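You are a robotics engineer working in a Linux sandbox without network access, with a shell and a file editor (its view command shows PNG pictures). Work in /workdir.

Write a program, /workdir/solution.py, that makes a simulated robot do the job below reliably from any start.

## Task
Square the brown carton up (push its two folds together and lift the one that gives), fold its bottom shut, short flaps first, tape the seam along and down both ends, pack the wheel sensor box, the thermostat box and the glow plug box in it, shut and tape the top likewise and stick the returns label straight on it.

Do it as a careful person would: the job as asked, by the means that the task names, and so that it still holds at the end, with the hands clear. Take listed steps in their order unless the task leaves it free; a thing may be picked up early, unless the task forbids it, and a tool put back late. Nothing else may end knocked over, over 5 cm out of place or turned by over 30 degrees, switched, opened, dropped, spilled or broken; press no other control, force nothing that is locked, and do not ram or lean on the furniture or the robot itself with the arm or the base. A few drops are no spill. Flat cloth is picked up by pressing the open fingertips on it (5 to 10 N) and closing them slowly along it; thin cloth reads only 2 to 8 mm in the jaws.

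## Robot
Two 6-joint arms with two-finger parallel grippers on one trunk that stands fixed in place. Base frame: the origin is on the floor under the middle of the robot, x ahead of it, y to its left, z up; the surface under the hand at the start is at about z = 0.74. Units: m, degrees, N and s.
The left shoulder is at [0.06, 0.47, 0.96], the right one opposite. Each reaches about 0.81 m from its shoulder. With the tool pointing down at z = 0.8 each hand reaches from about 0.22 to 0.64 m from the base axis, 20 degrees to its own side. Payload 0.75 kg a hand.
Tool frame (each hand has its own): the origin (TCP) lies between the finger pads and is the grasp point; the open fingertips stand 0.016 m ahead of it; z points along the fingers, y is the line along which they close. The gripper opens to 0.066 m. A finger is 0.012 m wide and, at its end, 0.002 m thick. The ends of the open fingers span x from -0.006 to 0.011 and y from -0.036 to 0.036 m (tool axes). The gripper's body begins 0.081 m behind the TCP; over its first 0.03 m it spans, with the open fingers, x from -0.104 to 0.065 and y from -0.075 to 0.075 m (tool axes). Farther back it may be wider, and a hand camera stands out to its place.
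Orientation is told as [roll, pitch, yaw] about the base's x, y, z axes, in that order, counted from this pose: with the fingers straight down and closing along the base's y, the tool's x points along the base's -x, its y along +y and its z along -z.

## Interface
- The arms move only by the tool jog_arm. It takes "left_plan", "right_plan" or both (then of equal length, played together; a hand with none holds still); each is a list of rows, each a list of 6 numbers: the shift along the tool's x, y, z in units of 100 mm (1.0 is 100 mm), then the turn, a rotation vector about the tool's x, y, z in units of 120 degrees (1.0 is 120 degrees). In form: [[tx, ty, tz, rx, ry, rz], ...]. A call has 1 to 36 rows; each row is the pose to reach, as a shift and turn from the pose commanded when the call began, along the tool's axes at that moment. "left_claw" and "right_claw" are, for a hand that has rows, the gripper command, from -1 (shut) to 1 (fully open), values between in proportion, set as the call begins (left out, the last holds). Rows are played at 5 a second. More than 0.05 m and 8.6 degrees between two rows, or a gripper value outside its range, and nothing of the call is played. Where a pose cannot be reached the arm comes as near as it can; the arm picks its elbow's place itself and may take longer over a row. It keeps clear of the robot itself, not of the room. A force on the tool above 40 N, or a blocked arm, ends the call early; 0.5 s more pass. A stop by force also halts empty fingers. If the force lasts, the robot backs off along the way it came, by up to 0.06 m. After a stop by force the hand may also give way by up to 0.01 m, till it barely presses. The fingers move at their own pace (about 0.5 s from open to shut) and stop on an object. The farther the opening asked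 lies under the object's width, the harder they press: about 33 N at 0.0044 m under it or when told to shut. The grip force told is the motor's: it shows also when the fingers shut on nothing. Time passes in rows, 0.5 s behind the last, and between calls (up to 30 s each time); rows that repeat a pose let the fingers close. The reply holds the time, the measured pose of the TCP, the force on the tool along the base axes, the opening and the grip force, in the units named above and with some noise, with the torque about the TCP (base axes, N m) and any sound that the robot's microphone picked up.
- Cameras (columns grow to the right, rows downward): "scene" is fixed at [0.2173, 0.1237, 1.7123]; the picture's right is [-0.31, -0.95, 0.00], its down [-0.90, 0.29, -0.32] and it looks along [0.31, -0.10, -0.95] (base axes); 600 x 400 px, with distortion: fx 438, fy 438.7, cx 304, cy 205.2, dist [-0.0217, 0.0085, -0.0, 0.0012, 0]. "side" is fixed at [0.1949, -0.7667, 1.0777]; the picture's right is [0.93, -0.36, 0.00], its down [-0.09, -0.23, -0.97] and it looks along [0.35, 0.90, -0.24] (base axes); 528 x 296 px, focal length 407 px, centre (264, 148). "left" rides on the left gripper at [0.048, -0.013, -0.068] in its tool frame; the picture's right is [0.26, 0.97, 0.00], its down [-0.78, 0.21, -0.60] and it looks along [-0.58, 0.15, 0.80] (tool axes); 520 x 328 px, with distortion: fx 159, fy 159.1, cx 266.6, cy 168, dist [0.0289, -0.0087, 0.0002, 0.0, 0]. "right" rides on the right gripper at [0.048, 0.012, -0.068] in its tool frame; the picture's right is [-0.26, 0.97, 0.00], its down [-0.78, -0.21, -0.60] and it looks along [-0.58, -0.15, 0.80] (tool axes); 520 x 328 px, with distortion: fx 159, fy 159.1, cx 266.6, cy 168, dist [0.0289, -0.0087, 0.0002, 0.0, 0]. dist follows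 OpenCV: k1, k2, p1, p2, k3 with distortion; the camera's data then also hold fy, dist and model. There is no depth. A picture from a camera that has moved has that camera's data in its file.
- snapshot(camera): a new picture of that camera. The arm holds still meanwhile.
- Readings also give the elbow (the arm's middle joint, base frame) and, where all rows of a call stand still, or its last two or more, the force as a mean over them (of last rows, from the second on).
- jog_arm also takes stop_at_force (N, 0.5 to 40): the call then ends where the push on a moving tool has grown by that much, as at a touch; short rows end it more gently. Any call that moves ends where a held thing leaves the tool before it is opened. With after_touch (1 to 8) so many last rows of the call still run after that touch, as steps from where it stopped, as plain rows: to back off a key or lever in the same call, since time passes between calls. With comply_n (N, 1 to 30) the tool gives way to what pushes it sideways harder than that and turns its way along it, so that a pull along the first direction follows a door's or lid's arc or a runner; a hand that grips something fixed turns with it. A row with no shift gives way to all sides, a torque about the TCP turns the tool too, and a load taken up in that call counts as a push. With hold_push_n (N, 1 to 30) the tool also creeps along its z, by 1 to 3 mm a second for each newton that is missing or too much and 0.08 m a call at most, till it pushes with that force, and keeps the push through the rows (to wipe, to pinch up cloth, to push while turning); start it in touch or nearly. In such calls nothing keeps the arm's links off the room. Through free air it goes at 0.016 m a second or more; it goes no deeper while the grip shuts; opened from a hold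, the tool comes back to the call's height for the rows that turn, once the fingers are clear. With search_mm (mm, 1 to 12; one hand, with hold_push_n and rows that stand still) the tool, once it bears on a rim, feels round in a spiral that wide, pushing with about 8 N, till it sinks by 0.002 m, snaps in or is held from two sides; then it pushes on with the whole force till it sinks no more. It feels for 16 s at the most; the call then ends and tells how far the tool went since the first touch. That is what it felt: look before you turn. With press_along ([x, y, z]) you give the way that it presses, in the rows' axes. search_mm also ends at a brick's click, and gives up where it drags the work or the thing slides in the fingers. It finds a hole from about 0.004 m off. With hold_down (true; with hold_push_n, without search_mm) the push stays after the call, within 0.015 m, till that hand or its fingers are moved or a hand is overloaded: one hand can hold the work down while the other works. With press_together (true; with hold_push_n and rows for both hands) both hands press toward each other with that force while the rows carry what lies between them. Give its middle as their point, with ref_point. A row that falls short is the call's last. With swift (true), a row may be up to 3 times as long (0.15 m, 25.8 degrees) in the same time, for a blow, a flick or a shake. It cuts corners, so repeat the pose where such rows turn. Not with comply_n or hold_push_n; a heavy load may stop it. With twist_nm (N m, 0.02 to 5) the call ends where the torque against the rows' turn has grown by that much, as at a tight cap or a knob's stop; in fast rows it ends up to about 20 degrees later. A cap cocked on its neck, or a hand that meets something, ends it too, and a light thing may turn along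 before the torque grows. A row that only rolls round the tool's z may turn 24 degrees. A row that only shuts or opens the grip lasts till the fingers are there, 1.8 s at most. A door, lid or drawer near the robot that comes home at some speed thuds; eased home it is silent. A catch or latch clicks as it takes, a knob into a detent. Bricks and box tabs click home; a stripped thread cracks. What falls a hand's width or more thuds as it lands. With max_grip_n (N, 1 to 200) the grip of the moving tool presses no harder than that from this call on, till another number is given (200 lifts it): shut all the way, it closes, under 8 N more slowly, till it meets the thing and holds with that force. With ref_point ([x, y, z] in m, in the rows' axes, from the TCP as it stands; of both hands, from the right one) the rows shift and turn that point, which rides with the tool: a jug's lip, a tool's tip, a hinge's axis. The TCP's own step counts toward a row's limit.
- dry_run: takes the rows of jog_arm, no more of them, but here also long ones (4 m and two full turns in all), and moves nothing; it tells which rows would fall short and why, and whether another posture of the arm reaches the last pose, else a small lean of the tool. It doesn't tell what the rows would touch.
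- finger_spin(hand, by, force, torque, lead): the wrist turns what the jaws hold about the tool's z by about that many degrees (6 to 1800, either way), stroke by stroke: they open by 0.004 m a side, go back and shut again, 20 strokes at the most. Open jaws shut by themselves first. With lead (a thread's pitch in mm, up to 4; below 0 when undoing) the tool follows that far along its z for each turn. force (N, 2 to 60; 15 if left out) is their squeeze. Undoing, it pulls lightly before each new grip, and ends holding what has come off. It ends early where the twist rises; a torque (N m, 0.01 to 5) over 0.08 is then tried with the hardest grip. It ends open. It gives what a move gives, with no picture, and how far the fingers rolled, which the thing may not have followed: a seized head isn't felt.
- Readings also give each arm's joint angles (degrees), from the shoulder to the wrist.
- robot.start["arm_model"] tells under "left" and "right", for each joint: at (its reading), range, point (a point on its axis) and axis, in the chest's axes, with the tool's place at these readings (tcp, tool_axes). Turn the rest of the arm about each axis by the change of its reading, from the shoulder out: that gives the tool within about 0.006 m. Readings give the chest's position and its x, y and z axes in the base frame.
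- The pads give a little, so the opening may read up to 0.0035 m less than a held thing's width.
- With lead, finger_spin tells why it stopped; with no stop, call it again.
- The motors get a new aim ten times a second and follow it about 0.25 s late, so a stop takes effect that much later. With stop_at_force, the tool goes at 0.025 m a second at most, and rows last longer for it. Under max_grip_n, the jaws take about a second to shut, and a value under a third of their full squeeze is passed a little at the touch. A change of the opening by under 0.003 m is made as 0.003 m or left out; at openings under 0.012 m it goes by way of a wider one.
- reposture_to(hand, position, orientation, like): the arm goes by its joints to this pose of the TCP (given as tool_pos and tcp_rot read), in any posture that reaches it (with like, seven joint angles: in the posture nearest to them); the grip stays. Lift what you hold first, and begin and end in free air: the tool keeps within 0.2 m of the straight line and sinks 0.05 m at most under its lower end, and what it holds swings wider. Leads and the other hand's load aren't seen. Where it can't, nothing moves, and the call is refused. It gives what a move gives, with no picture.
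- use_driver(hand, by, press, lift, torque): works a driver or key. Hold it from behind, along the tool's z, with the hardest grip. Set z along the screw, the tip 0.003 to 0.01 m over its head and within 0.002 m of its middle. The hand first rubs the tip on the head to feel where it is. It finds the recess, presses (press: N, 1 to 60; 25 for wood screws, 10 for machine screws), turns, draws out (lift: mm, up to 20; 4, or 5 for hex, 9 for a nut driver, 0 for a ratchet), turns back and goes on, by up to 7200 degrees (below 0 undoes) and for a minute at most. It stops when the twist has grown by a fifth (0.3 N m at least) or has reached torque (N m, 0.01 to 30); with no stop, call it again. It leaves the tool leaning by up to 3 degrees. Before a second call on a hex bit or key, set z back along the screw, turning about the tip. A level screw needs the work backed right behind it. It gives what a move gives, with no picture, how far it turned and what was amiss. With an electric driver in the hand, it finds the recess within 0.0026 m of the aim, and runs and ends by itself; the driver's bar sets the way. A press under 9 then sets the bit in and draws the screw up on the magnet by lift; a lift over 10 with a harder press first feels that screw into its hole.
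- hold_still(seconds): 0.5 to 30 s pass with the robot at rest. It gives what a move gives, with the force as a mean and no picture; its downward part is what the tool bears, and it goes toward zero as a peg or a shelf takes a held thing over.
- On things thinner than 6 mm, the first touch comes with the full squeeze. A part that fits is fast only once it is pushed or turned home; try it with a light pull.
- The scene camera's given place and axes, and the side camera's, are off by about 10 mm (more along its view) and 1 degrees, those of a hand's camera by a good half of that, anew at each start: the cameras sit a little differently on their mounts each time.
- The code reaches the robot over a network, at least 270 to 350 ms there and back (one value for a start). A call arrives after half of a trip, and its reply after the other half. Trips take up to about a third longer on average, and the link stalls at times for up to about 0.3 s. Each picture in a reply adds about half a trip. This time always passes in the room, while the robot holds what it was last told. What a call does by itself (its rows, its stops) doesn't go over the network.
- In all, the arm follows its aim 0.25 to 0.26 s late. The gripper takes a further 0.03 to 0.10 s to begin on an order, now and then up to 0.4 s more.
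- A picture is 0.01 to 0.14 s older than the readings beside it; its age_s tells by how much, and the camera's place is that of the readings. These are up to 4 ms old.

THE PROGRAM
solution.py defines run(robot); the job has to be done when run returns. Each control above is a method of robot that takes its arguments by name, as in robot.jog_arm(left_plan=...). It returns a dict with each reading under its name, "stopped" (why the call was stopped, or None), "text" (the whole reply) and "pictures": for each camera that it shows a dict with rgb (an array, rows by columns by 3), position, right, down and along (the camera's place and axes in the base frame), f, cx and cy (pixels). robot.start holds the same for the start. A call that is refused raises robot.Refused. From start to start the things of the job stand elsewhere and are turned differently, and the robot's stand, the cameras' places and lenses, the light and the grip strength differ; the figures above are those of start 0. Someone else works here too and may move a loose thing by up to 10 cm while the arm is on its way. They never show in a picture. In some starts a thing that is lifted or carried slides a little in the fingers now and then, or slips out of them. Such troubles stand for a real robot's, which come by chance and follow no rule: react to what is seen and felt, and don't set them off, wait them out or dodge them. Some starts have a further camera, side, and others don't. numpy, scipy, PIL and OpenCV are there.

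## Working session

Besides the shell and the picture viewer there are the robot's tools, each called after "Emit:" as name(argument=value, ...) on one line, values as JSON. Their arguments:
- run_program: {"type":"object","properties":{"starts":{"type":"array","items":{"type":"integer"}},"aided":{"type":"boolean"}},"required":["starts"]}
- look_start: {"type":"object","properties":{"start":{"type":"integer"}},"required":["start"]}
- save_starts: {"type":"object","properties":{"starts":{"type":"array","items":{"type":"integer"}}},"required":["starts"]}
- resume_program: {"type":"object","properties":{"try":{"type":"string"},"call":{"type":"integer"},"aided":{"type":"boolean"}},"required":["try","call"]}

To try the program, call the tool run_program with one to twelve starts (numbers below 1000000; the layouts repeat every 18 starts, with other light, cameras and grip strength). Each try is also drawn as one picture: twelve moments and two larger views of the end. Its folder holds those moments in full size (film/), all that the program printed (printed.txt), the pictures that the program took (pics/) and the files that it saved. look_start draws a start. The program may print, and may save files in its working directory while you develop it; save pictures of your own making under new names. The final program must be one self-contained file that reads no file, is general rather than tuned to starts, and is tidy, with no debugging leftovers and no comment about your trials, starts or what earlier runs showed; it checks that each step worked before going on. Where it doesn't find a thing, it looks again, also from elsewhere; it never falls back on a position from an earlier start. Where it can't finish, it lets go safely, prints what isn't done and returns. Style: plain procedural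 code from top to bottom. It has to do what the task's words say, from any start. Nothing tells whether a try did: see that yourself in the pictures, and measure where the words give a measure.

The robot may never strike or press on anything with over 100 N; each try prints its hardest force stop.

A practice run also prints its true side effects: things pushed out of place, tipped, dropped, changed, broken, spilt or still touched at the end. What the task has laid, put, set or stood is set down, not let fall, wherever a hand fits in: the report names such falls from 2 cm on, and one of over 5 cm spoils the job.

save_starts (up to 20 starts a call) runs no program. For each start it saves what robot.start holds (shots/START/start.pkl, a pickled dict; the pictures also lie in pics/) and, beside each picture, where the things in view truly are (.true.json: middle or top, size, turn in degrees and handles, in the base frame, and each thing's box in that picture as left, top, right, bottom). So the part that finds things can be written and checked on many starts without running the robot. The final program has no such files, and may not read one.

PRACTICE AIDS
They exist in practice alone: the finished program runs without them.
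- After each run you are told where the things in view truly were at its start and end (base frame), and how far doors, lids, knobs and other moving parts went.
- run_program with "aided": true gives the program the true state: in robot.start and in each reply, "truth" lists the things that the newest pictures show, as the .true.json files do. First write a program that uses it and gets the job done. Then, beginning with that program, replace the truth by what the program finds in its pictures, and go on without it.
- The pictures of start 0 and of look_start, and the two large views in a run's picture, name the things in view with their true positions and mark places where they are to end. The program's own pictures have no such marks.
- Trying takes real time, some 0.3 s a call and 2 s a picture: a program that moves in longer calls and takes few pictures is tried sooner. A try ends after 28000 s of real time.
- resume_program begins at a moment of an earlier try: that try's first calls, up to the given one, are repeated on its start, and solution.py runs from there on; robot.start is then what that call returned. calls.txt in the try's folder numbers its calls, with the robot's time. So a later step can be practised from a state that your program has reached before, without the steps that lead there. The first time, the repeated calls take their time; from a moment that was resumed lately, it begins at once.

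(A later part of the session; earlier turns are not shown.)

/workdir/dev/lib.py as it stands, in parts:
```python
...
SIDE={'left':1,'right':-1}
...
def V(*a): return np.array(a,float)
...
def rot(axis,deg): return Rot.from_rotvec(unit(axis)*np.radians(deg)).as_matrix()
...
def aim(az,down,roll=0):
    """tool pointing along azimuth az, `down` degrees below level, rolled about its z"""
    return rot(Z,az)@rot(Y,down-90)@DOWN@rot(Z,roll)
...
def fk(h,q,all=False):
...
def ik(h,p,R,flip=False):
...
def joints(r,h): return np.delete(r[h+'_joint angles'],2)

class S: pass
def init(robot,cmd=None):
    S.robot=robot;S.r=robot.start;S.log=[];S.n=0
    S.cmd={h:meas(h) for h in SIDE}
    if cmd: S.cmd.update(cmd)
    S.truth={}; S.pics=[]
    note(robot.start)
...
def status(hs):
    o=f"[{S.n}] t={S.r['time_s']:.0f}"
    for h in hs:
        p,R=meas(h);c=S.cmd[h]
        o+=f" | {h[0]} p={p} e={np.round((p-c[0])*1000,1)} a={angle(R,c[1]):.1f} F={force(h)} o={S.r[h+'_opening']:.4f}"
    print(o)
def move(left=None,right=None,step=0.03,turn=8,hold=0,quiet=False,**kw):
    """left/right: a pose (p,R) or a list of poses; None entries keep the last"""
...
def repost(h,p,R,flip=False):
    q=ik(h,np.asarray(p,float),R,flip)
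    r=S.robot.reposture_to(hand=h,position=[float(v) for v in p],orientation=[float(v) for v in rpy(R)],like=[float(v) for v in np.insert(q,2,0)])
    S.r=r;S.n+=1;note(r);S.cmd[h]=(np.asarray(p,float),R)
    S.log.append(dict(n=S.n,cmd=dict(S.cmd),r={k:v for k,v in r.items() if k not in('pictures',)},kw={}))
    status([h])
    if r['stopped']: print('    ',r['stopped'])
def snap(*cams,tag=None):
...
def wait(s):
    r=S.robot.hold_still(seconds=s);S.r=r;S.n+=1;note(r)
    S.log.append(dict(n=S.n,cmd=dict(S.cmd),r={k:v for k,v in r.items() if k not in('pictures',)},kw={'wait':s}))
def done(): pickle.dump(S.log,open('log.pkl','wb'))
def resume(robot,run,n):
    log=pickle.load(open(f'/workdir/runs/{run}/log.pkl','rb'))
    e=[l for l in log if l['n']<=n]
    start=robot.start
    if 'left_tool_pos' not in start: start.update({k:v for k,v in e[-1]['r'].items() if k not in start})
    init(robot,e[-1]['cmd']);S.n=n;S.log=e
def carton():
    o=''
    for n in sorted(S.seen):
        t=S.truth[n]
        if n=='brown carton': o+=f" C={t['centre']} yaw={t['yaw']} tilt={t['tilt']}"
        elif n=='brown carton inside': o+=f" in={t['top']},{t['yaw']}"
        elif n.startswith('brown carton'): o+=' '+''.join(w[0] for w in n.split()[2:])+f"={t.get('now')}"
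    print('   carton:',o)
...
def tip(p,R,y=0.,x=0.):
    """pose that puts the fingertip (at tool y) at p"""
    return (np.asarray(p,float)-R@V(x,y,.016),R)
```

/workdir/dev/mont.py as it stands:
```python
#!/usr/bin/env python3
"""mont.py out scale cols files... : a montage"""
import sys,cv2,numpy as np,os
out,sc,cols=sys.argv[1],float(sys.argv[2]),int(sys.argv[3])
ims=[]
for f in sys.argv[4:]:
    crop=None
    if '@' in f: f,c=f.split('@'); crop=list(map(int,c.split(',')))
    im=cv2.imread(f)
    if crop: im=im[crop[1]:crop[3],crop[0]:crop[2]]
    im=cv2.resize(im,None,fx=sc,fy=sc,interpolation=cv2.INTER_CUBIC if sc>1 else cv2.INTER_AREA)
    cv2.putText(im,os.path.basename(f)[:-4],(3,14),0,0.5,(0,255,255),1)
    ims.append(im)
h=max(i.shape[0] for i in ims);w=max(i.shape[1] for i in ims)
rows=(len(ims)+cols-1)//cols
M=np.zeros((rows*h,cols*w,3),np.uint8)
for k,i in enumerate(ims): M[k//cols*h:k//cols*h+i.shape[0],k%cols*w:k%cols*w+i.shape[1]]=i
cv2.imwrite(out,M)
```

View /workdir/v/a.png

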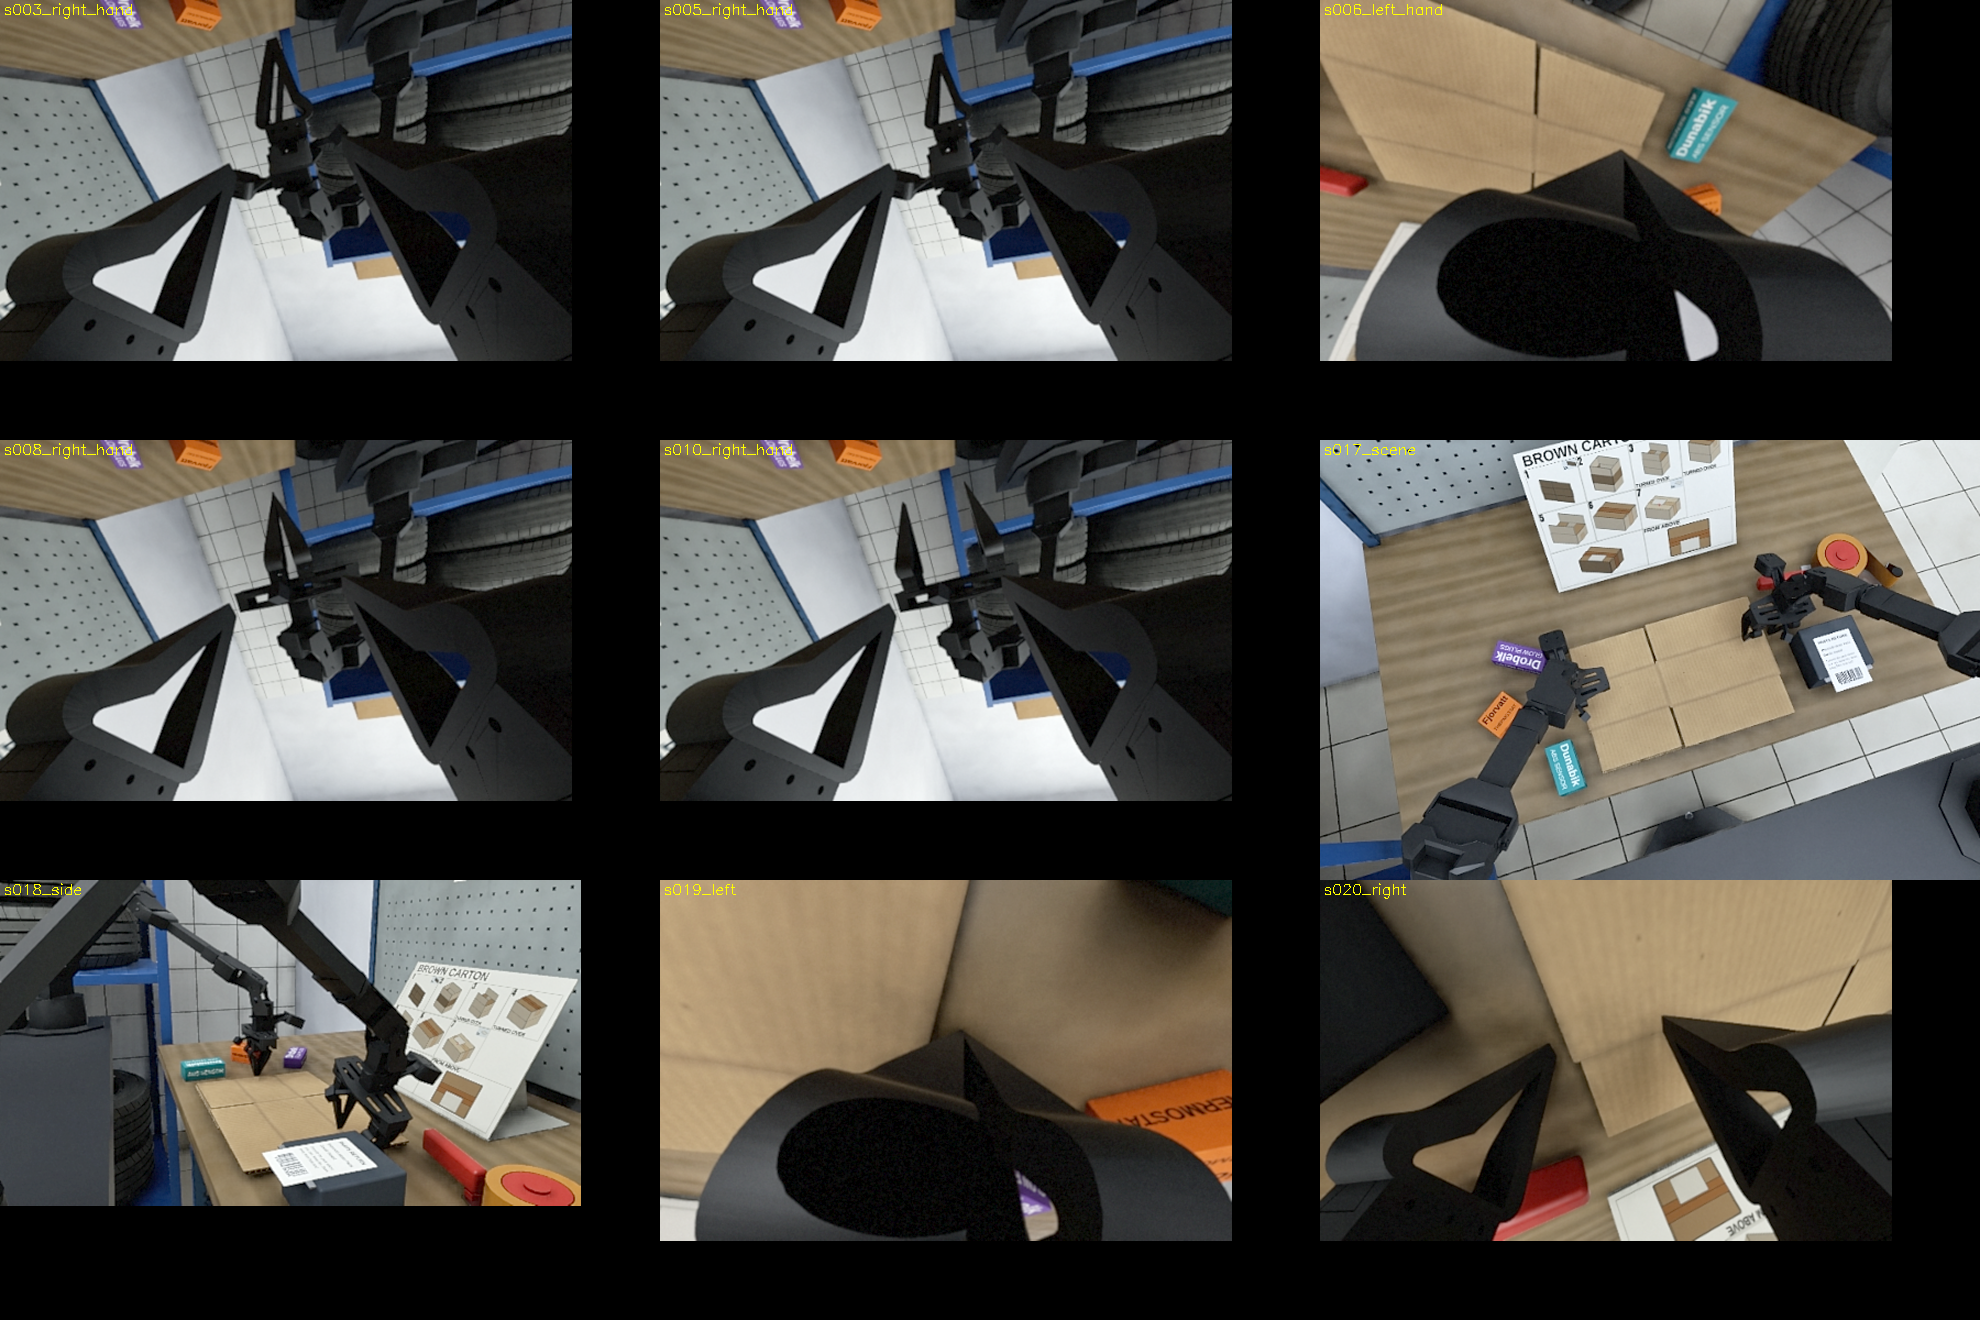

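```bash
cd /workdir; cat > solution.py <<'EOF'
import sys; sys.path.insert(0,'/workdir/dev')
from lib import *
def run(robot):
    resume(robot,'005_start0',20)
    RL=aim(0,90)
    RR=rot(X,20)@aim(0,90)
    move(left=tip(V(.49,.185,.735),RL),right=tip(V(.505,-.235,.738),RR,-.033),step=.005)
    move(right=tip(V(.50,-.20,.738),RR,-.033),step=.005);snap('side','right');carton()
    def arc(a,t):
        return tip(V(.49,-.055+.015-.16*np.cos(np.radians(a)),.738+.16*np.sin(np.radians(a))),rot(X,t)@aim(0,90),-.033)
    for a,t in[(10,20),(25,20),(45,25),(70,35),(90,45)]:
        move(right=arc(a,t),step=.01);snap('side');carton()
    snap('scene','right')
    p,R=S.cmd['right']
    move(right=(p+V(0,-.04,0),R),step=.01);snap('side');carton()
    wait(10);snap('side');carton()
    done()
EOF
```

```text
(no output)
```

Emit:
resume_program(try="005_start0", call=20, aided=true)

```text
start 0: the program ran to its end; ended at 75 s after 20 calls; force stops 0; side effects: returns carton right is still touched; returns carton back is still touched; returns carton left is still touched; picture: runs/006_start0/film.png
truly, at the start (base frame, m): brown carton middle [0.48, 0.065, 0.742], turned -90.0 degrees; wheel sensor box middle [0.374, 0.247, 0.758], turned -176.0 degrees; brown carton inside top [0.435, 0.065, 0.828], turned -90.0 degrees; thermostat box middle [0.511, 0.342, 0.76], turned -53.0 degrees; glow plug box middle [0.623, 0.282, 0.754], turned 59.0 degrees; returns label middle [0.405, -0.33, 0.815], turned -90.0 degrees; brown carton back bottom flap middle [0.386, -0.105, 0.752], turned to 0.0 degrees (shut 90.0, open 0.0); brown carton right bottom flap middle [0.39, -0.14, 0.745], turned to -0.0 degrees (shut 90.0, open 0.0); brown carton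 front bottom flap middle [0.386, 0.065, 0.742], turned to 0.0 degrees (shut 90.0, open 0.0); brown carton back wall middle [0.48, -0.105, 0.752], turned to 178.0 degrees (shut 90.0, open 0.0); brown carton left bottom flap middle [0.39, 0.1, 0.749], turned to 0.0 degrees (shut 90.0, open 0.0); brown carton left wall middle [0.48, 0.1, 0.749], turned to 2.0 degrees (shut 90.0, open 0.0); brown carton back top flap middle [0.574, -0.105, 0.752], turned to 0.0 degrees (shut 90.0, open 0.0); brown carton right top flap middle [0.57, -0.14, 0.745], turned to -0.0 degrees (shut 90.0, open 0.0); brown carton front top flap middle [0.574, 0.065, 0.742], turned to 0.0 degrees (shut 90.0, open 0.0); brown carton left top flap middle [0.57, 0.1, 0.749], turned to 0.0 degrees (shut 90.0, open 0.0)
truly, at the end (base frame, m): brown carton middle [0.486, 0.094, 0.803], turned -89.0 degrees; wheel sensor box middle [0.374, 0.247, 0.758], turned -176.0 degrees; brown carton inside top [0.441, 0.137, 0.877], turned -89.0 degrees; thermostat box middle [0.511, 0.342, 0.76], turned -53.0 degrees; glow plug box middle [0.623, 0.282, 0.754], turned 59.0 degrees; returns label middle [0.396, -0.332, 0.815], turned -84.0 degrees; brown carton right wall middle [0.489, -0.081, 0.911], turned to 2.1 degrees (shut 90.0, open 0.0); brown carton back wall middle [0.489, -0.047, 0.899], turned to 178.0 degrees (shut 90.0, open 0.0); brown carton left wall middle [0.486, 0.127, 0.791], turned to 2.1 degrees (shut 90.0, open 0.0); brown carton right top flap middle [0.579, -0.079, 0.911], turned to -0.1 degrees (shut 90.0, open 0.0); brown carton right bottom flap middle [0.399, -0.082, 0.911], turned to -0.1 degrees (shut 90.0, open 0.0); brown carton back top flap middle [0.582, -0.045, 0.899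], turned to 0.0 degrees (shut 90.0, open 0.0); brown carton back bottom flap middle [0.395, -0.049, 0.899], turned to 0.0 degrees (shut 90.0, open 0.0); brown carton left top flap middle [0.576, 0.129, 0.791], turned to 0.0 degrees (shut 90.0, open 0.0); brown carton left bottom flap middle [0.396, 0.126, 0.791], turned to 0.0 degrees (shut 90.0, open 0.0); brown carton front top flap middle [0.58, 0.095, 0.803], turned to -0.0 degrees (shut 90.0, open 0.0)
truly, parts that move: brown carton back bottom flap turns from 90 (shut) to 0 (open) degrees: 0 at the start, 0 to 0 on the way, 0 at the end; brown carton right bottom flap turns from 90 (shut) to 0 (open) degrees: -0 at the start, -0.1 to -0 on the way, -0.1 at the end; brown carton front bottom flap turns from 90 (shut) to 0 (open) degrees: 0 at the start, 0 to 0 on the way, 0 at the end; brown carton back wall turns from 90 (shut) to 0 (open) degrees: 178 at the start, 178 to 178 on the way, 178 at the end; brown carton left bottom flap turns from 90 (shut) to 0 (open) degrees: 0 at the start, 0 to 0 on the way, 0 at the end; brown carton left wall turns from 90 (shut) to 0 (open) degrees: 2 at the start, 2 to 2.1 on the way, 2.1 at the end; brown carton back top flap turns from 90 (shut) to 0 (open) degrees: 0 at the start, 0 to 0 on the way, 0 at the end; brown carton right top flap turns from 90 (shut) to 0 (open) degrees: -0 at the start, -0.1 to -0 on the way, -0.1 at the end
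[21] t=43 | l p=[0.4923 0.1891 0.7574] e=[2.3 4.1 6.4] a=0.6 F=[-9.7  8.4  6. ] o=0.0000 | r p=[ 0.5152 -0.2117  0.7696] e=[10.2 -2.2  5.3] a=1.9 F=[20.9  4.9 -2.2] o=0.0658
[22] t=45 | r p=[ 0.5117 -0.1931  0.7729] e=[ 11.7 -18.6   8.6] a=1.5 F=[ -7.2 -16.8   2.4] o=0.0661
   carton:  C=[0.48, 0.07, 0.742] yaw=-90.0 tilt=0 bbf=0.0 btf=0.0 bw=178.0 ftf=0.0 in=[0.436, 0.07, 0.829],-90.0 lbf=0.0 ltf=0.0 lw=2.0 rbf=-0.0 rtf=-0.0
[25] t=48 | r p=[ 0.4982 -0.1904  0.7755] e=[  8.2 -18.4 -16.6] a=1.3 F=[ 15.2  -5.1 -11.7] o=0.0661
   carton:  C=[0.477, 0.074, 0.744] yaw=-92.0 tilt=1 bbf=0.0 btf=0.0 bw=178.0 ftf=0.0 in=[0.433, 0.078, 0.831],-92.0 lbf=0.0 ltf=0.0 lw=2.0 rbf=-0.0 rtf=-0.0
[27] t=51 | r p=[ 0.4977 -0.1842  0.8168] e=[  7.7 -24.7 -15.1] a=2.6 F=[ -0.4 -14.4  -4.5] o=0.0661
   carton:  C=[0.478, 0.076, 0.755] yaw=-92.0 tilt=6 bbf=0.0 btf=0.0 bw=178.0 ftf=-0.0 in=[0.434, 0.087, 0.841],-92.0 lbf=0.0 ltf=0.0 lw=2.0 rbf=-0.0 rtf=-0.0 rw=2.0
[29] t=53 | r p=[ 0.51   -0.1723  0.8696] e=[ 20.  -42.3 -10. ] a=4.2 F=[ -1.1 -26.1   0.8] o=0.0661
   carton:  C=[0.483, 0.081, 0.77] yaw=-91.0 tilt=14 bbf=0.0 btf=0.0 bw=178.0 ftf=-0.0 in=[0.438, 0.102, 0.854],-91.0 lbf=0.0 ltf=0.0 lw=2.0 rbf=-0.0 rtf=-0.0 rw=2.0
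[31] t=56 | r p=[ 0.4914 -0.0798  0.9285] e=[ 1.4 -2.9  8.1] a=0.9 F=[-6.9 -5.9 -1.2] o=0.0661
   carton:  C=[0.484, 0.095, 0.804] yaw=-90.0 tilt=32 bbf=0.0 btf=0.0 bw=178.0 ftf=-0.0 in=[0.439, 0.14, 0.878],-90.0 lbf=0.0 ltf=0.0 lw=2.0 rbf=-0.1 rtf=-0.1 rw=2.0
[33] t=59 | r p=[ 0.5101 -0.0526  0.9689] e=[ 20.1 -24.6  36.3] a=4.2 F=[ -6.5 -24.7  15.1] o=0.0661
   carton:  C=[0.489, 0.1, 0.812] yaw=-87.0 tilt=36 bbf=0.0 btf=0.0 bw=178.0 ftf=-0.0 in=[0.442, 0.149, 0.882],-87.0 lbf=0.0 ltf=0.0 lw=2.1 rbf=-0.1 rtf=-0.1 rw=2.0
[37] t=63 | r p=[ 0.498  -0.0758  0.9355] e=[ 8.  -7.8  2.9] a=1.0 F=[10.9 -2.2  3.4] o=0.0661
   carton:  C=[0.486, 0.094, 0.803] yaw=-89.0 tilt=31 bbf=0.0 btf=0.0 bw=178.0 ftf=-0.0 in=[0.441, 0.137, 0.877],-89.0 lbf=0.0 ltf=0.0 lw=2.1 rbf=-0.1 rtf=-0.1 rw=2.1
   carton:  C=[0.486, 0.094, 0.803] yaw=-89.0 tilt=31 bbf=0.0 btf=0.0 bw=178.0 ftf=-0.0 in=[0.441, 0.137, 0.877],-89.0 lbf=0.0 ltf=0.0 lw=2.1 rbf=-0.1 rtf=-0.1 rw=2.1
```

```bash
cd /workdir; P=runs/006_start0; dev/mont.py v/a.png 1.0 3 $P/s02[348]*.png $P/s03[2456]*.png
```

```text
(no output)
```

View /workdir/v/a.png

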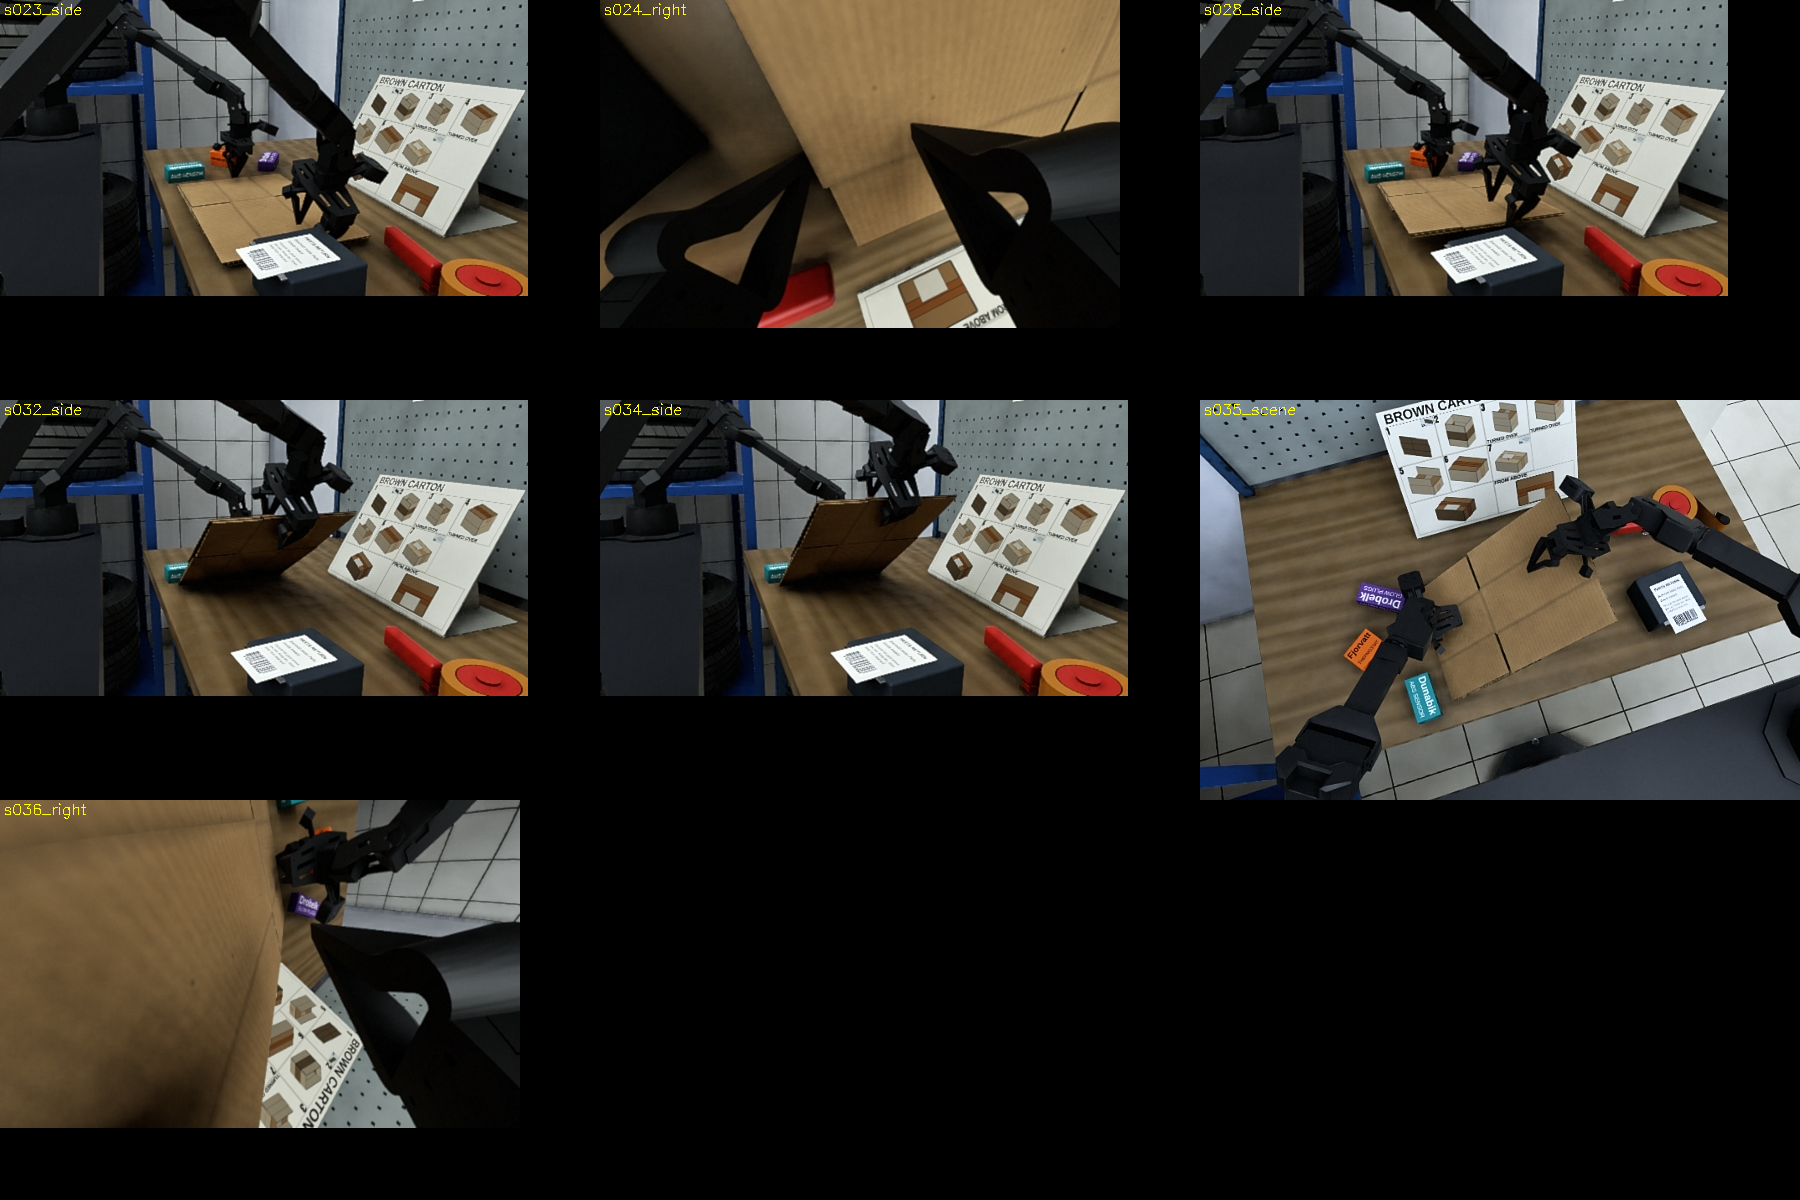

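```bash
cd /workdir; cat > /tmp/t.py <<'EOF'
import sys; sys.path.insert(0,'/workdir/dev')
from lib import *
for h in SIDE:
    D=[];T=[]
    for run in ['006_start0']:
        for l in pickle.load(open(f'runs/{run}/log.pkl','rb')):
            if 'snap' in l['kw']: continue
            r=l['r'];q=joints(r,h);qc=ik(h,*l['cmd'][h],q[4]<0)
            if qc is None: continue
            J=fk(h,q,True)[2];tau=-J.T@np.r_[r[h+'_contact_force'],r[h+'_moment']]
            print(h,l['n'],np.round(qc-q,1),np.round(tau,2))
            D.append(np.radians(qc-q));T.append(tau)
    D=np.array(D);T=np.array(T)
    for j in range(6): print(j,np.polyfit(D[:,j],T[:,j],1))
EOF
python3 /tmp/t.py
```

```text
left 1 [ 0.1  0.3 -0.4  0.6  0.3  0.2] [ 0.04 -1.07 -3.16 -0.07 -1.89 -0.02]
left 2 [-0.   0.2 -0.4  0.6  0.2  0.1] [ 0.11 -0.71 -2.58 -0.05 -1.61  0.01]
left 4 [-0.   0.2 -0.3  0.6  0.2  0.1] [ 0.75 -0.38 -1.39  0.27 -1.    0.01]
left 7 [-0.1 -0.   0.1  0.7 -0.   0.2] [-0.09 -0.03 -1.02  0.01 -0.73  0.02]
left 9 [-0.1 -0.   0.1  0.7 -0.  -0. ] [ 0.35  0.18 -0.15  0.09 -0.31  0.02]
left 11 [-0.1 -0.   0.1  0.7 -0.  -0. ] [ 0.19  0.53  0.16  0.03 -0.26  0.03]
left 12 [-0.3  0.6 -0.3  0.4 -0.2 -0.4] [-0.27 -0.59 -2.45 -0.09 -1.68 -0.01]
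left 13 [-0.  -0.   0.   0.  -0.   0.1] [0.61 2.6  1.37 0.19 0.04 0.01]
left 14 [-0.  -0.   0.   0.  -0.   0.1] [0.06 2.23 1.25 0.06 0.14 0.03]
left 15 [-0.   0.1  0.  -0.1 -0.   0.1] [-0.19  2.02  0.86  0.01 -0.07  0.07]
left 16 [-0.   0.1  0.  -0.1 -0.   0.1] [-0.41  2.36  1.3  -0.08  0.11  0.02]
left 21 [ 0.4  1.1 -0.8  0.1  0.3  0.5] [ 0.85  0.57 -3.02  0.3  -2.47  0.05]
left 22 [ 0.5  1.  -0.7  0.4  0.2  0.5] [ 1.92  2.04 -2.15  0.58 -2.34  0.03]
left 25 [ 0.7  1.  -0.7  0.7 -0.1  0.5] [ 1.69  2.38 -2.35  0.52 -2.67  0.1 ]
left 27 [ 1.   1.  -0.6  0.9 -0.1  0.5] [ 3.39  1.84 -2.25  1.1  -2.4   0.07]
left 29 [ 1.3  1.  -0.6  1.3 -0.3  0.5] [ 4.07  3.54 -1.67  1.35 -2.66  0.13]
left 31 [ 1.4  1.  -0.6  1.2 -0.4  0.6] [ 3.44  3.48 -1.63  1.33 -2.67  0.12]
left 33 [ 1.4  1.  -0.6  1.2 -0.4  0.6] [ 3.82  1.38 -2.25  1.38 -2.41  0.12]
left 37 [ 1.4  1.  -0.5  1.2 -0.4  0.6] [ 3.07  4.04 -0.57  1.31 -2.17  0.22]
left 39 [ 1.4  1.  -0.5  1.2 -0.3  0.6] [ 3.46  2.62 -1.06  1.33 -2.    0.14]
0 [135.3272   0.2659]
1 [80.9539  0.706 ]
2 [206.6012   0.1919]
3 [57.7177 -0.1438]
4 [61.81   -1.3923]
5 [8.8258 0.0165]
right 1 [ 0.   0.  -0.1 -0.1  0.1  0.1] [-0.3   0.99  1.83 -0.14  1.22 -0.01]
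right 2 [ 0.  -1.1  0.2  0.5 -0.7 -0.5] [ 1.12 -1.58  1.13 -0.37  1.11  0.04]
right 4 [ 0.  -1.1  0.1  0.3 -0.6 -0.2] [ 0.93 -1.63  0.96 -0.29  1.01  0.05]
right 7 [ 0.  -1.1  0.1  0.3 -0.6 -0.2] [ 1.76 -1.46  1.33 -0.5   1.29  0.  ]
right 9 [ 0.  -1.1  0.1  0.3 -0.6 -0.2] [ 1.53 -1.65  0.81 -0.29  1.12 -0.01]
right 11 [ 0.1  1.  -0.8 -1.2  0.6  0.9] [ 0.18 -0.62 -2.89  0.06 -1.88 -0.02]
right 12 [ 0.   0.7  0.1 -0.9 -0.3  0.6] [ 0.44  0.71 -0.06  0.22 -0.32  0.04]
right 13 [ 0.   0.7  0.1 -0.9 -0.3  0.6] [ 0.06  0.38  0.28 -0.05  0.1  -0.03]
right 14 [ 0.   0.7  0.1 -0.9 -0.3  0.6] [-0.01  0.36  0.22 -0.04  0.05  0.02]
right 15 [ 0.   1.5  0.6 -0.7 -0.9  0.4] [ 0.24  1.57  0.93 -0.03  0.02  0.07]
right 16 [ 0.   1.5  0.6 -0.7 -0.8  0.4] [-0.05  1.75  1.04 -0.22 -0.03 -0.01]
right 21 [ 0.9 -0.1  1.2 -0.8 -0.1  2.1] [2.44 2.2  6.5  0.07 3.3  0.44]
right 22 [ 2.3  1.2 -0.3  0.7 -0.4  0.6] [ 5.66 -1.22 -4.22  2.16 -1.76  0.  ]
right 25 [ 2.  -1.9  0.4  0.7  0.3  1.5] [ 6.34 -3.76  1.19  1.88  2.8   0.2 ]
right 27 [ 2.5 -1.3 -0.4  1.  -0.4  0.4] [ 6.36 -3.3  -3.6   2.5  -0.75 -0.12]
right 29 [ 3.9 -0.3 -0.4  3.9 -0.9  0.4] [11.41 -0.94 -3.79  4.81 -1.65  0.12]
right 31 [ 0.3  1.1 -0.4  0.  -0.   0.3] [-0.02 -0.77 -2.42  0.56 -1.41  0.02]
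right 33 [ 2.9  3.9 -0.4  1.1 -0.4  0.4] [ 7.86  8.55  1.28  1.34 -2.03  0.15]
right 37 [ 1.   0.2  0.3  0.5 -0.1  0.2] [5.09 2.06 3.09 0.29 2.04 0.11]
right 39 [ 1.   0.3  0.2  0.3 -0.1  0.2] [3.7  1.61 1.97 0.31 1.53 0.02]
0 [152.9501   0.4297]
1 [93.3876 -0.2417]
2 [262.1738  -0.0361]
3 [55.1227  0.4386]
4 [26.7868  0.442 ]
5 [ 7.6096 -0.0018]
```

```bash
cd /workdir; cat > solution.py <<'EOF'
import sys; sys.path.insert(0,'/workdir/dev')
from lib import *
def run(robot):
    init(robot)
    rng=np.random.default_rng(0)
    P={'left':V(.45,.2,.93),'right':V(.45,-.2,.93)}
    for h in SIDE: repost(h,P[h],aim(0,90))
    for ax in (X,Y,Z):
        for s in(1,-1):
            move(**{h:[(P[h]+ax*s*.05,None),(P[h],None)] for h in SIDE})
    wait(3);status(SIDE)
    for k in range(12):
        move(**{h:(P[h]+rng.uniform(-1,1,3)*V(.08,.08,.04),Rot.from_rotvec(rng.uniform(-1,1,3)*V(.4,.4,.9)).as_matrix()@aim(0,80)) for h in SIDE})
    move(**{h:[(P[h]-Z*.05,aim(0,90)),(P[h],None)] for h in SIDE})
    for k in range(8):
        move(**{h:(P[h]-Z*.002*(k+1),None) for h in SIDE})
    for k in range(6):
        move(**{h:(S.cmd[h][0]+X*.002,None) for h in SIDE})
    for k in range(6):
        move(**{h:(S.cmd[h][0]-X*.002,None) for h in SIDE})
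    done()
EOF
```

```text
(no output)
```

Emit:
run_program(starts=[0])

```text
start 0: the program ran to its end; ended at 73 s after 42 calls; force stops 0; side effects: none; picture: runs/007_start0/film.png
truly, at the start (base frame, m): brown carton middle [0.48, 0.065, 0.742], turned -90.0 degrees; wheel sensor box middle [0.374, 0.247, 0.758], turned -176.0 degrees; brown carton inside top [0.435, 0.065, 0.828], turned -90.0 degrees; thermostat box middle [0.511, 0.342, 0.76], turned -53.0 degrees; glow plug box middle [0.623, 0.282, 0.754], turned 59.0 degrees; returns label middle [0.405, -0.33, 0.815], turned -90.0 degrees; brown carton back bottom flap middle [0.386, -0.105, 0.752], turned to 0.0 degrees (shut 90.0, open 0.0); brown carton right bottom flap middle [0.39, -0.14, 0.745], turned to -0.0 degrees (shut 90.0, open 0.0); brown carton front bottom flap middle [0.386, 0.065, 0.742], turned to 0.0 degrees (shut 90.0, open 0.0); brown carton back wall middle [0.48, -0.105, 0.752], turned to 178.0 degrees (shut 90.0, open 0.0); brown carton left bottom flap middle [0.39, 0.1, 0.749], turned to 0.0 degrees (shut 90.0, open 0.0); brown carton left wall middle [0.48, 0.1, 0.749], turned to 2.0 degrees (shut 90.0, open 0.0); brown carton back top flap middle [0.574, -0.105, 0.752], turned to 0.0 degrees (shut 90.0, open 0.0); brown carton right top flap middle [0.57, -0.14, 0.745], turned to -0.0 degrees (shut 90.0, open 0.0); brown carton front top flap middle [0.574, 0.065, 0.742], turned to 0.0 degrees (shut 90.0, open 0.0); brown carton left top flap middle [0.57, 0.1, 0.749], turned to 0.0 degrees (shut 90.0, open 0.0)
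truly, at the end (base frame, m): brown carton middle [0.48, 0.065, 0.742], turned -90.0 degrees; wheel sensor box middle [0.374, 0.247, 0.758], turned -176.0 degrees; brown carton inside top [0.435, 0.065, 0.828], turned -90.0 degrees; thermostat box middle [0.511, 0.342, 0.76], turned -53.0 degrees; glow plug box middle [0.623, 0.282, 0.754], turned 59.0 degrees; returns label middle [0.405, -0.33, 0.815], turned -90.0 degrees; label feeder middle [0.431, -0.33, 0.777], turned -90.0 degrees; brown carton right bottom flap middle [0.39, -0.14, 0.745], turned to -0.0 degrees (shut 90.0, open 0.0); brown carton left wall middle [0.48, 0.1, 0.749], turned to 2.0 degrees (shut 90.0, open 0.0); brown carton back wall middle [0.48, -0.105, 0.752], turned to 178.0 degrees (shut 90.0, open 0.0); brown carton back bottom flap middle [0.386, -0.105, 0.752], turned to 0.0 degrees (shut 90.0, open 0.0); brown carton left bottom flap middle [0.39, 0.1, 0.749], turned to 0.0 degrees (shut 90.0, open 0.0); brown carton right top flap middle [0.57, -0.14, 0.745], turned to -0.0 degrees (shut 90.0, open 0.0); brown carton left top flap middle [0.57, 0.1, 0.749], turned to 0.0 degrees (shut 90.0, open 0.0); brown carton front bottom flap middle [0.386, 0.065, 0.742], turned to 0.0 degrees (shut 90.0, open 0.0); brown carton back top flap middle [0.574, -0.105, 0.752], turned to 0.0 degrees (shut 90.0, open 0.0)
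truly, parts that move: brown carton back bottom flap turns from 90 (shut) to 0 (open) degrees: 0 at the start, 0 to 0 on the way, 0 at the end; brown carton right bottom flap turns from 90 (shut) to 0 (open) degrees: -0 at the start, -0 to -0 on the way, -0 at the end; brown carton front bottom flap turns from 90 (shut) to 0 (open) degrees: 0 at the start, 0 to 0 on the way, 0 at the end; brown carton back wall turns from 90 (shut) to 0 (open) degrees: 178 at the start, 178 to 178 on the way, 178 at the end; brown carton left bottom flap turns from 90 (shut) to 0 (open) degrees: 0 at the start, 0 to 0 on the way, 0 at the end; brown carton left wall turns from 90 (shut) to 0 (open) degrees: 2 at the start, 2 to 2 on the way, 2 at the end; brown carton back top flap turns from 90 (shut) to 0 (open) degrees: 0 at the start, 0 to 0 on the way, 0 at the end; brown carton right top flap turns from 90 (shut) to 0 (open) degrees: -0 at the start, -0 to -0 on the way, -0 at the end
-4.5] a=3.0 F=[7.  3.6 1. ] o=0.0661
[29] t=59 | l p=[0.4523 0.1994 0.9092] e=[ 2.3 -0.6 -6.8] a=1.3 F=[ 4.2 -2.5  0.6] o=0.0661 | r p=[ 0.4438 -0.2036  0.9124] e=[-6.2 -3.6 -3.6] a=3.1 F=[6.1 5.5 0.4] o=0.0661
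[30] t=60 | l p=[0.4527 0.1987 0.9079] e=[ 2.7 -1.3 -6.1] a=1.1 F=[ 6.5 -3.5  1.6] o=0.0661 | r p=[ 0.444  -0.2034  0.9114] e=[-6.  -3.4 -2.6] a=2.9 F=[6.3 3.2 1.1] o=0.0661
[31] t=61 | l p=[0.4528 0.1987 0.9079] e=[ 0.8 -1.3 -6.1] a=1.0 F=[ 1.5 -1.1 -0.3] o=0.0661 | r p=[ 0.444  -0.2034  0.9113] e=[-8.  -3.4 -2.7] a=2.9 F=[2.5 1.3 0. ] o=0.0661
[32] t=62 | l p=[0.453  0.1989 0.9079] e=[-1.  -1.1 -6.1] a=1.0 F=[-5.5  3.1 -1.9] o=0.0661 | r p=[ 0.4445 -0.2038  0.9117] e=[-9.5 -3.8 -2.3] a=2.8 F=[-5.1 -2.7 -1. ] o=0.0661
[33] t=63 | l p=[0.4554 0.1981 0.911 ] e=[-0.6 -1.9 -3. ] a=0.8 F=[-6.7  4.9 -1.7] o=0.0661 | r p=[ 0.4459 -0.2037  0.9126] e=[-10.1  -3.7  -1.4] a=2.6 F=[-4.4 -1.9 -2.7] o=0.0661
[34] t=64 | l p=[0.4573 0.1975 0.9136] e=[-0.7 -2.5 -0.4] a=0.6 F=[-8.2  5.3 -2.2] o=0.0661 | r p=[ 0.4493 -0.203   0.9164] e=[-8.7 -3.   2.4] a=2.1 F=[-6.6 -4.5 -2. ] o=0.0661
[35] t=65 | l p=[0.4596 0.1978 0.9141] e=[-0.4 -2.2  0.1] a=0.6 F=[-8.8  5.1 -0.5] o=0.0661 | r p=[ 0.4513 -0.2034  0.9184] e=[-8.7 -3.4  4.4] a=1.9 F=[-7.2 -5.1 -0.3] o=0.0661
[36] t=66 | l p=[0.4613 0.1984 0.9142] e=[-0.7 -1.6  0.2] a=0.6 F=[-7.   4.3 -0.8] o=0.0661 | r p=[ 0.4536 -0.2028  0.9186] e=[-8.4 -2.8  4.6] a=1.9 F=[-8.5 -5.  -1.2] o=0.0661
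[37] t=68 | l p=[0.4613 0.1984 0.9142] e=[ 1.3 -1.6  0.2] a=0.6 F=[-3.   2.1  0.8] o=0.0661 | r p=[ 0.4537 -0.2027  0.9186] e=[-6.3 -2.7  4.6] a=1.8 F=[-0.6 -1.1  0.6] o=0.0661
[38] t=69 | l p=[0.4609 0.1986 0.9133] e=[ 2.9 -1.4 -0.7] a=0.6 F=[ 2.8 -1.4  2.5] o=0.0661 | r p=[ 0.4523 -0.2036  0.9167] e=[-5.7 -3.6  2.7] a=2.1 F=[4.2 2.3 2.2] o=0.0661
[39] t=70 | l p=[0.46   0.1992 0.911 ] e=[ 4.  -0.8 -3. ] a=0.8 F=[ 4.9 -2.6  1.7] o=0.0661 | r p=[ 0.4499 -0.2043  0.914 ] e=[-6.1 -4.3  0. ] a=2.5 F=[4.4 2.6 2.1] o=0.0661
[40] t=71 | l p=[0.457  0.1998 0.9073] e=[ 3.  -0.2 -6.7] a=1.1 F=[ 5.6 -3.4  1.6] o=0.0661 | r p=[ 0.4477 -0.2045  0.9112] e=[-6.3 -4.5 -2.8] a=2.8 F=[6.6 4.4 0.1] o=0.0661
[41] t=72 | l p=[0.4544 0.199  0.9048] e=[ 2.4 -1.  -9.2] a=1.3 F=[ 6.  -4.7  0.9] o=0.0661 | r p=[ 0.4456 -0.2047  0.9083] e=[-6.4 -4.7 -5.7] a=3.1 F=[7.1 4.6 0. ] o=0.0661
[42] t=73 | l p=[0.4524 0.1995 0.9022] e=[  2.4  -0.5 -11.8] a=1.5 F=[ 7.8 -5.2 -0.1] o=0.0661 | r p=[ 0.4433 -0.2052  0.9056] e=[-6.7 -5.2 -8.4] a=3.4 F=[ 7.9  4.8 -0.4] o=0.0661
```

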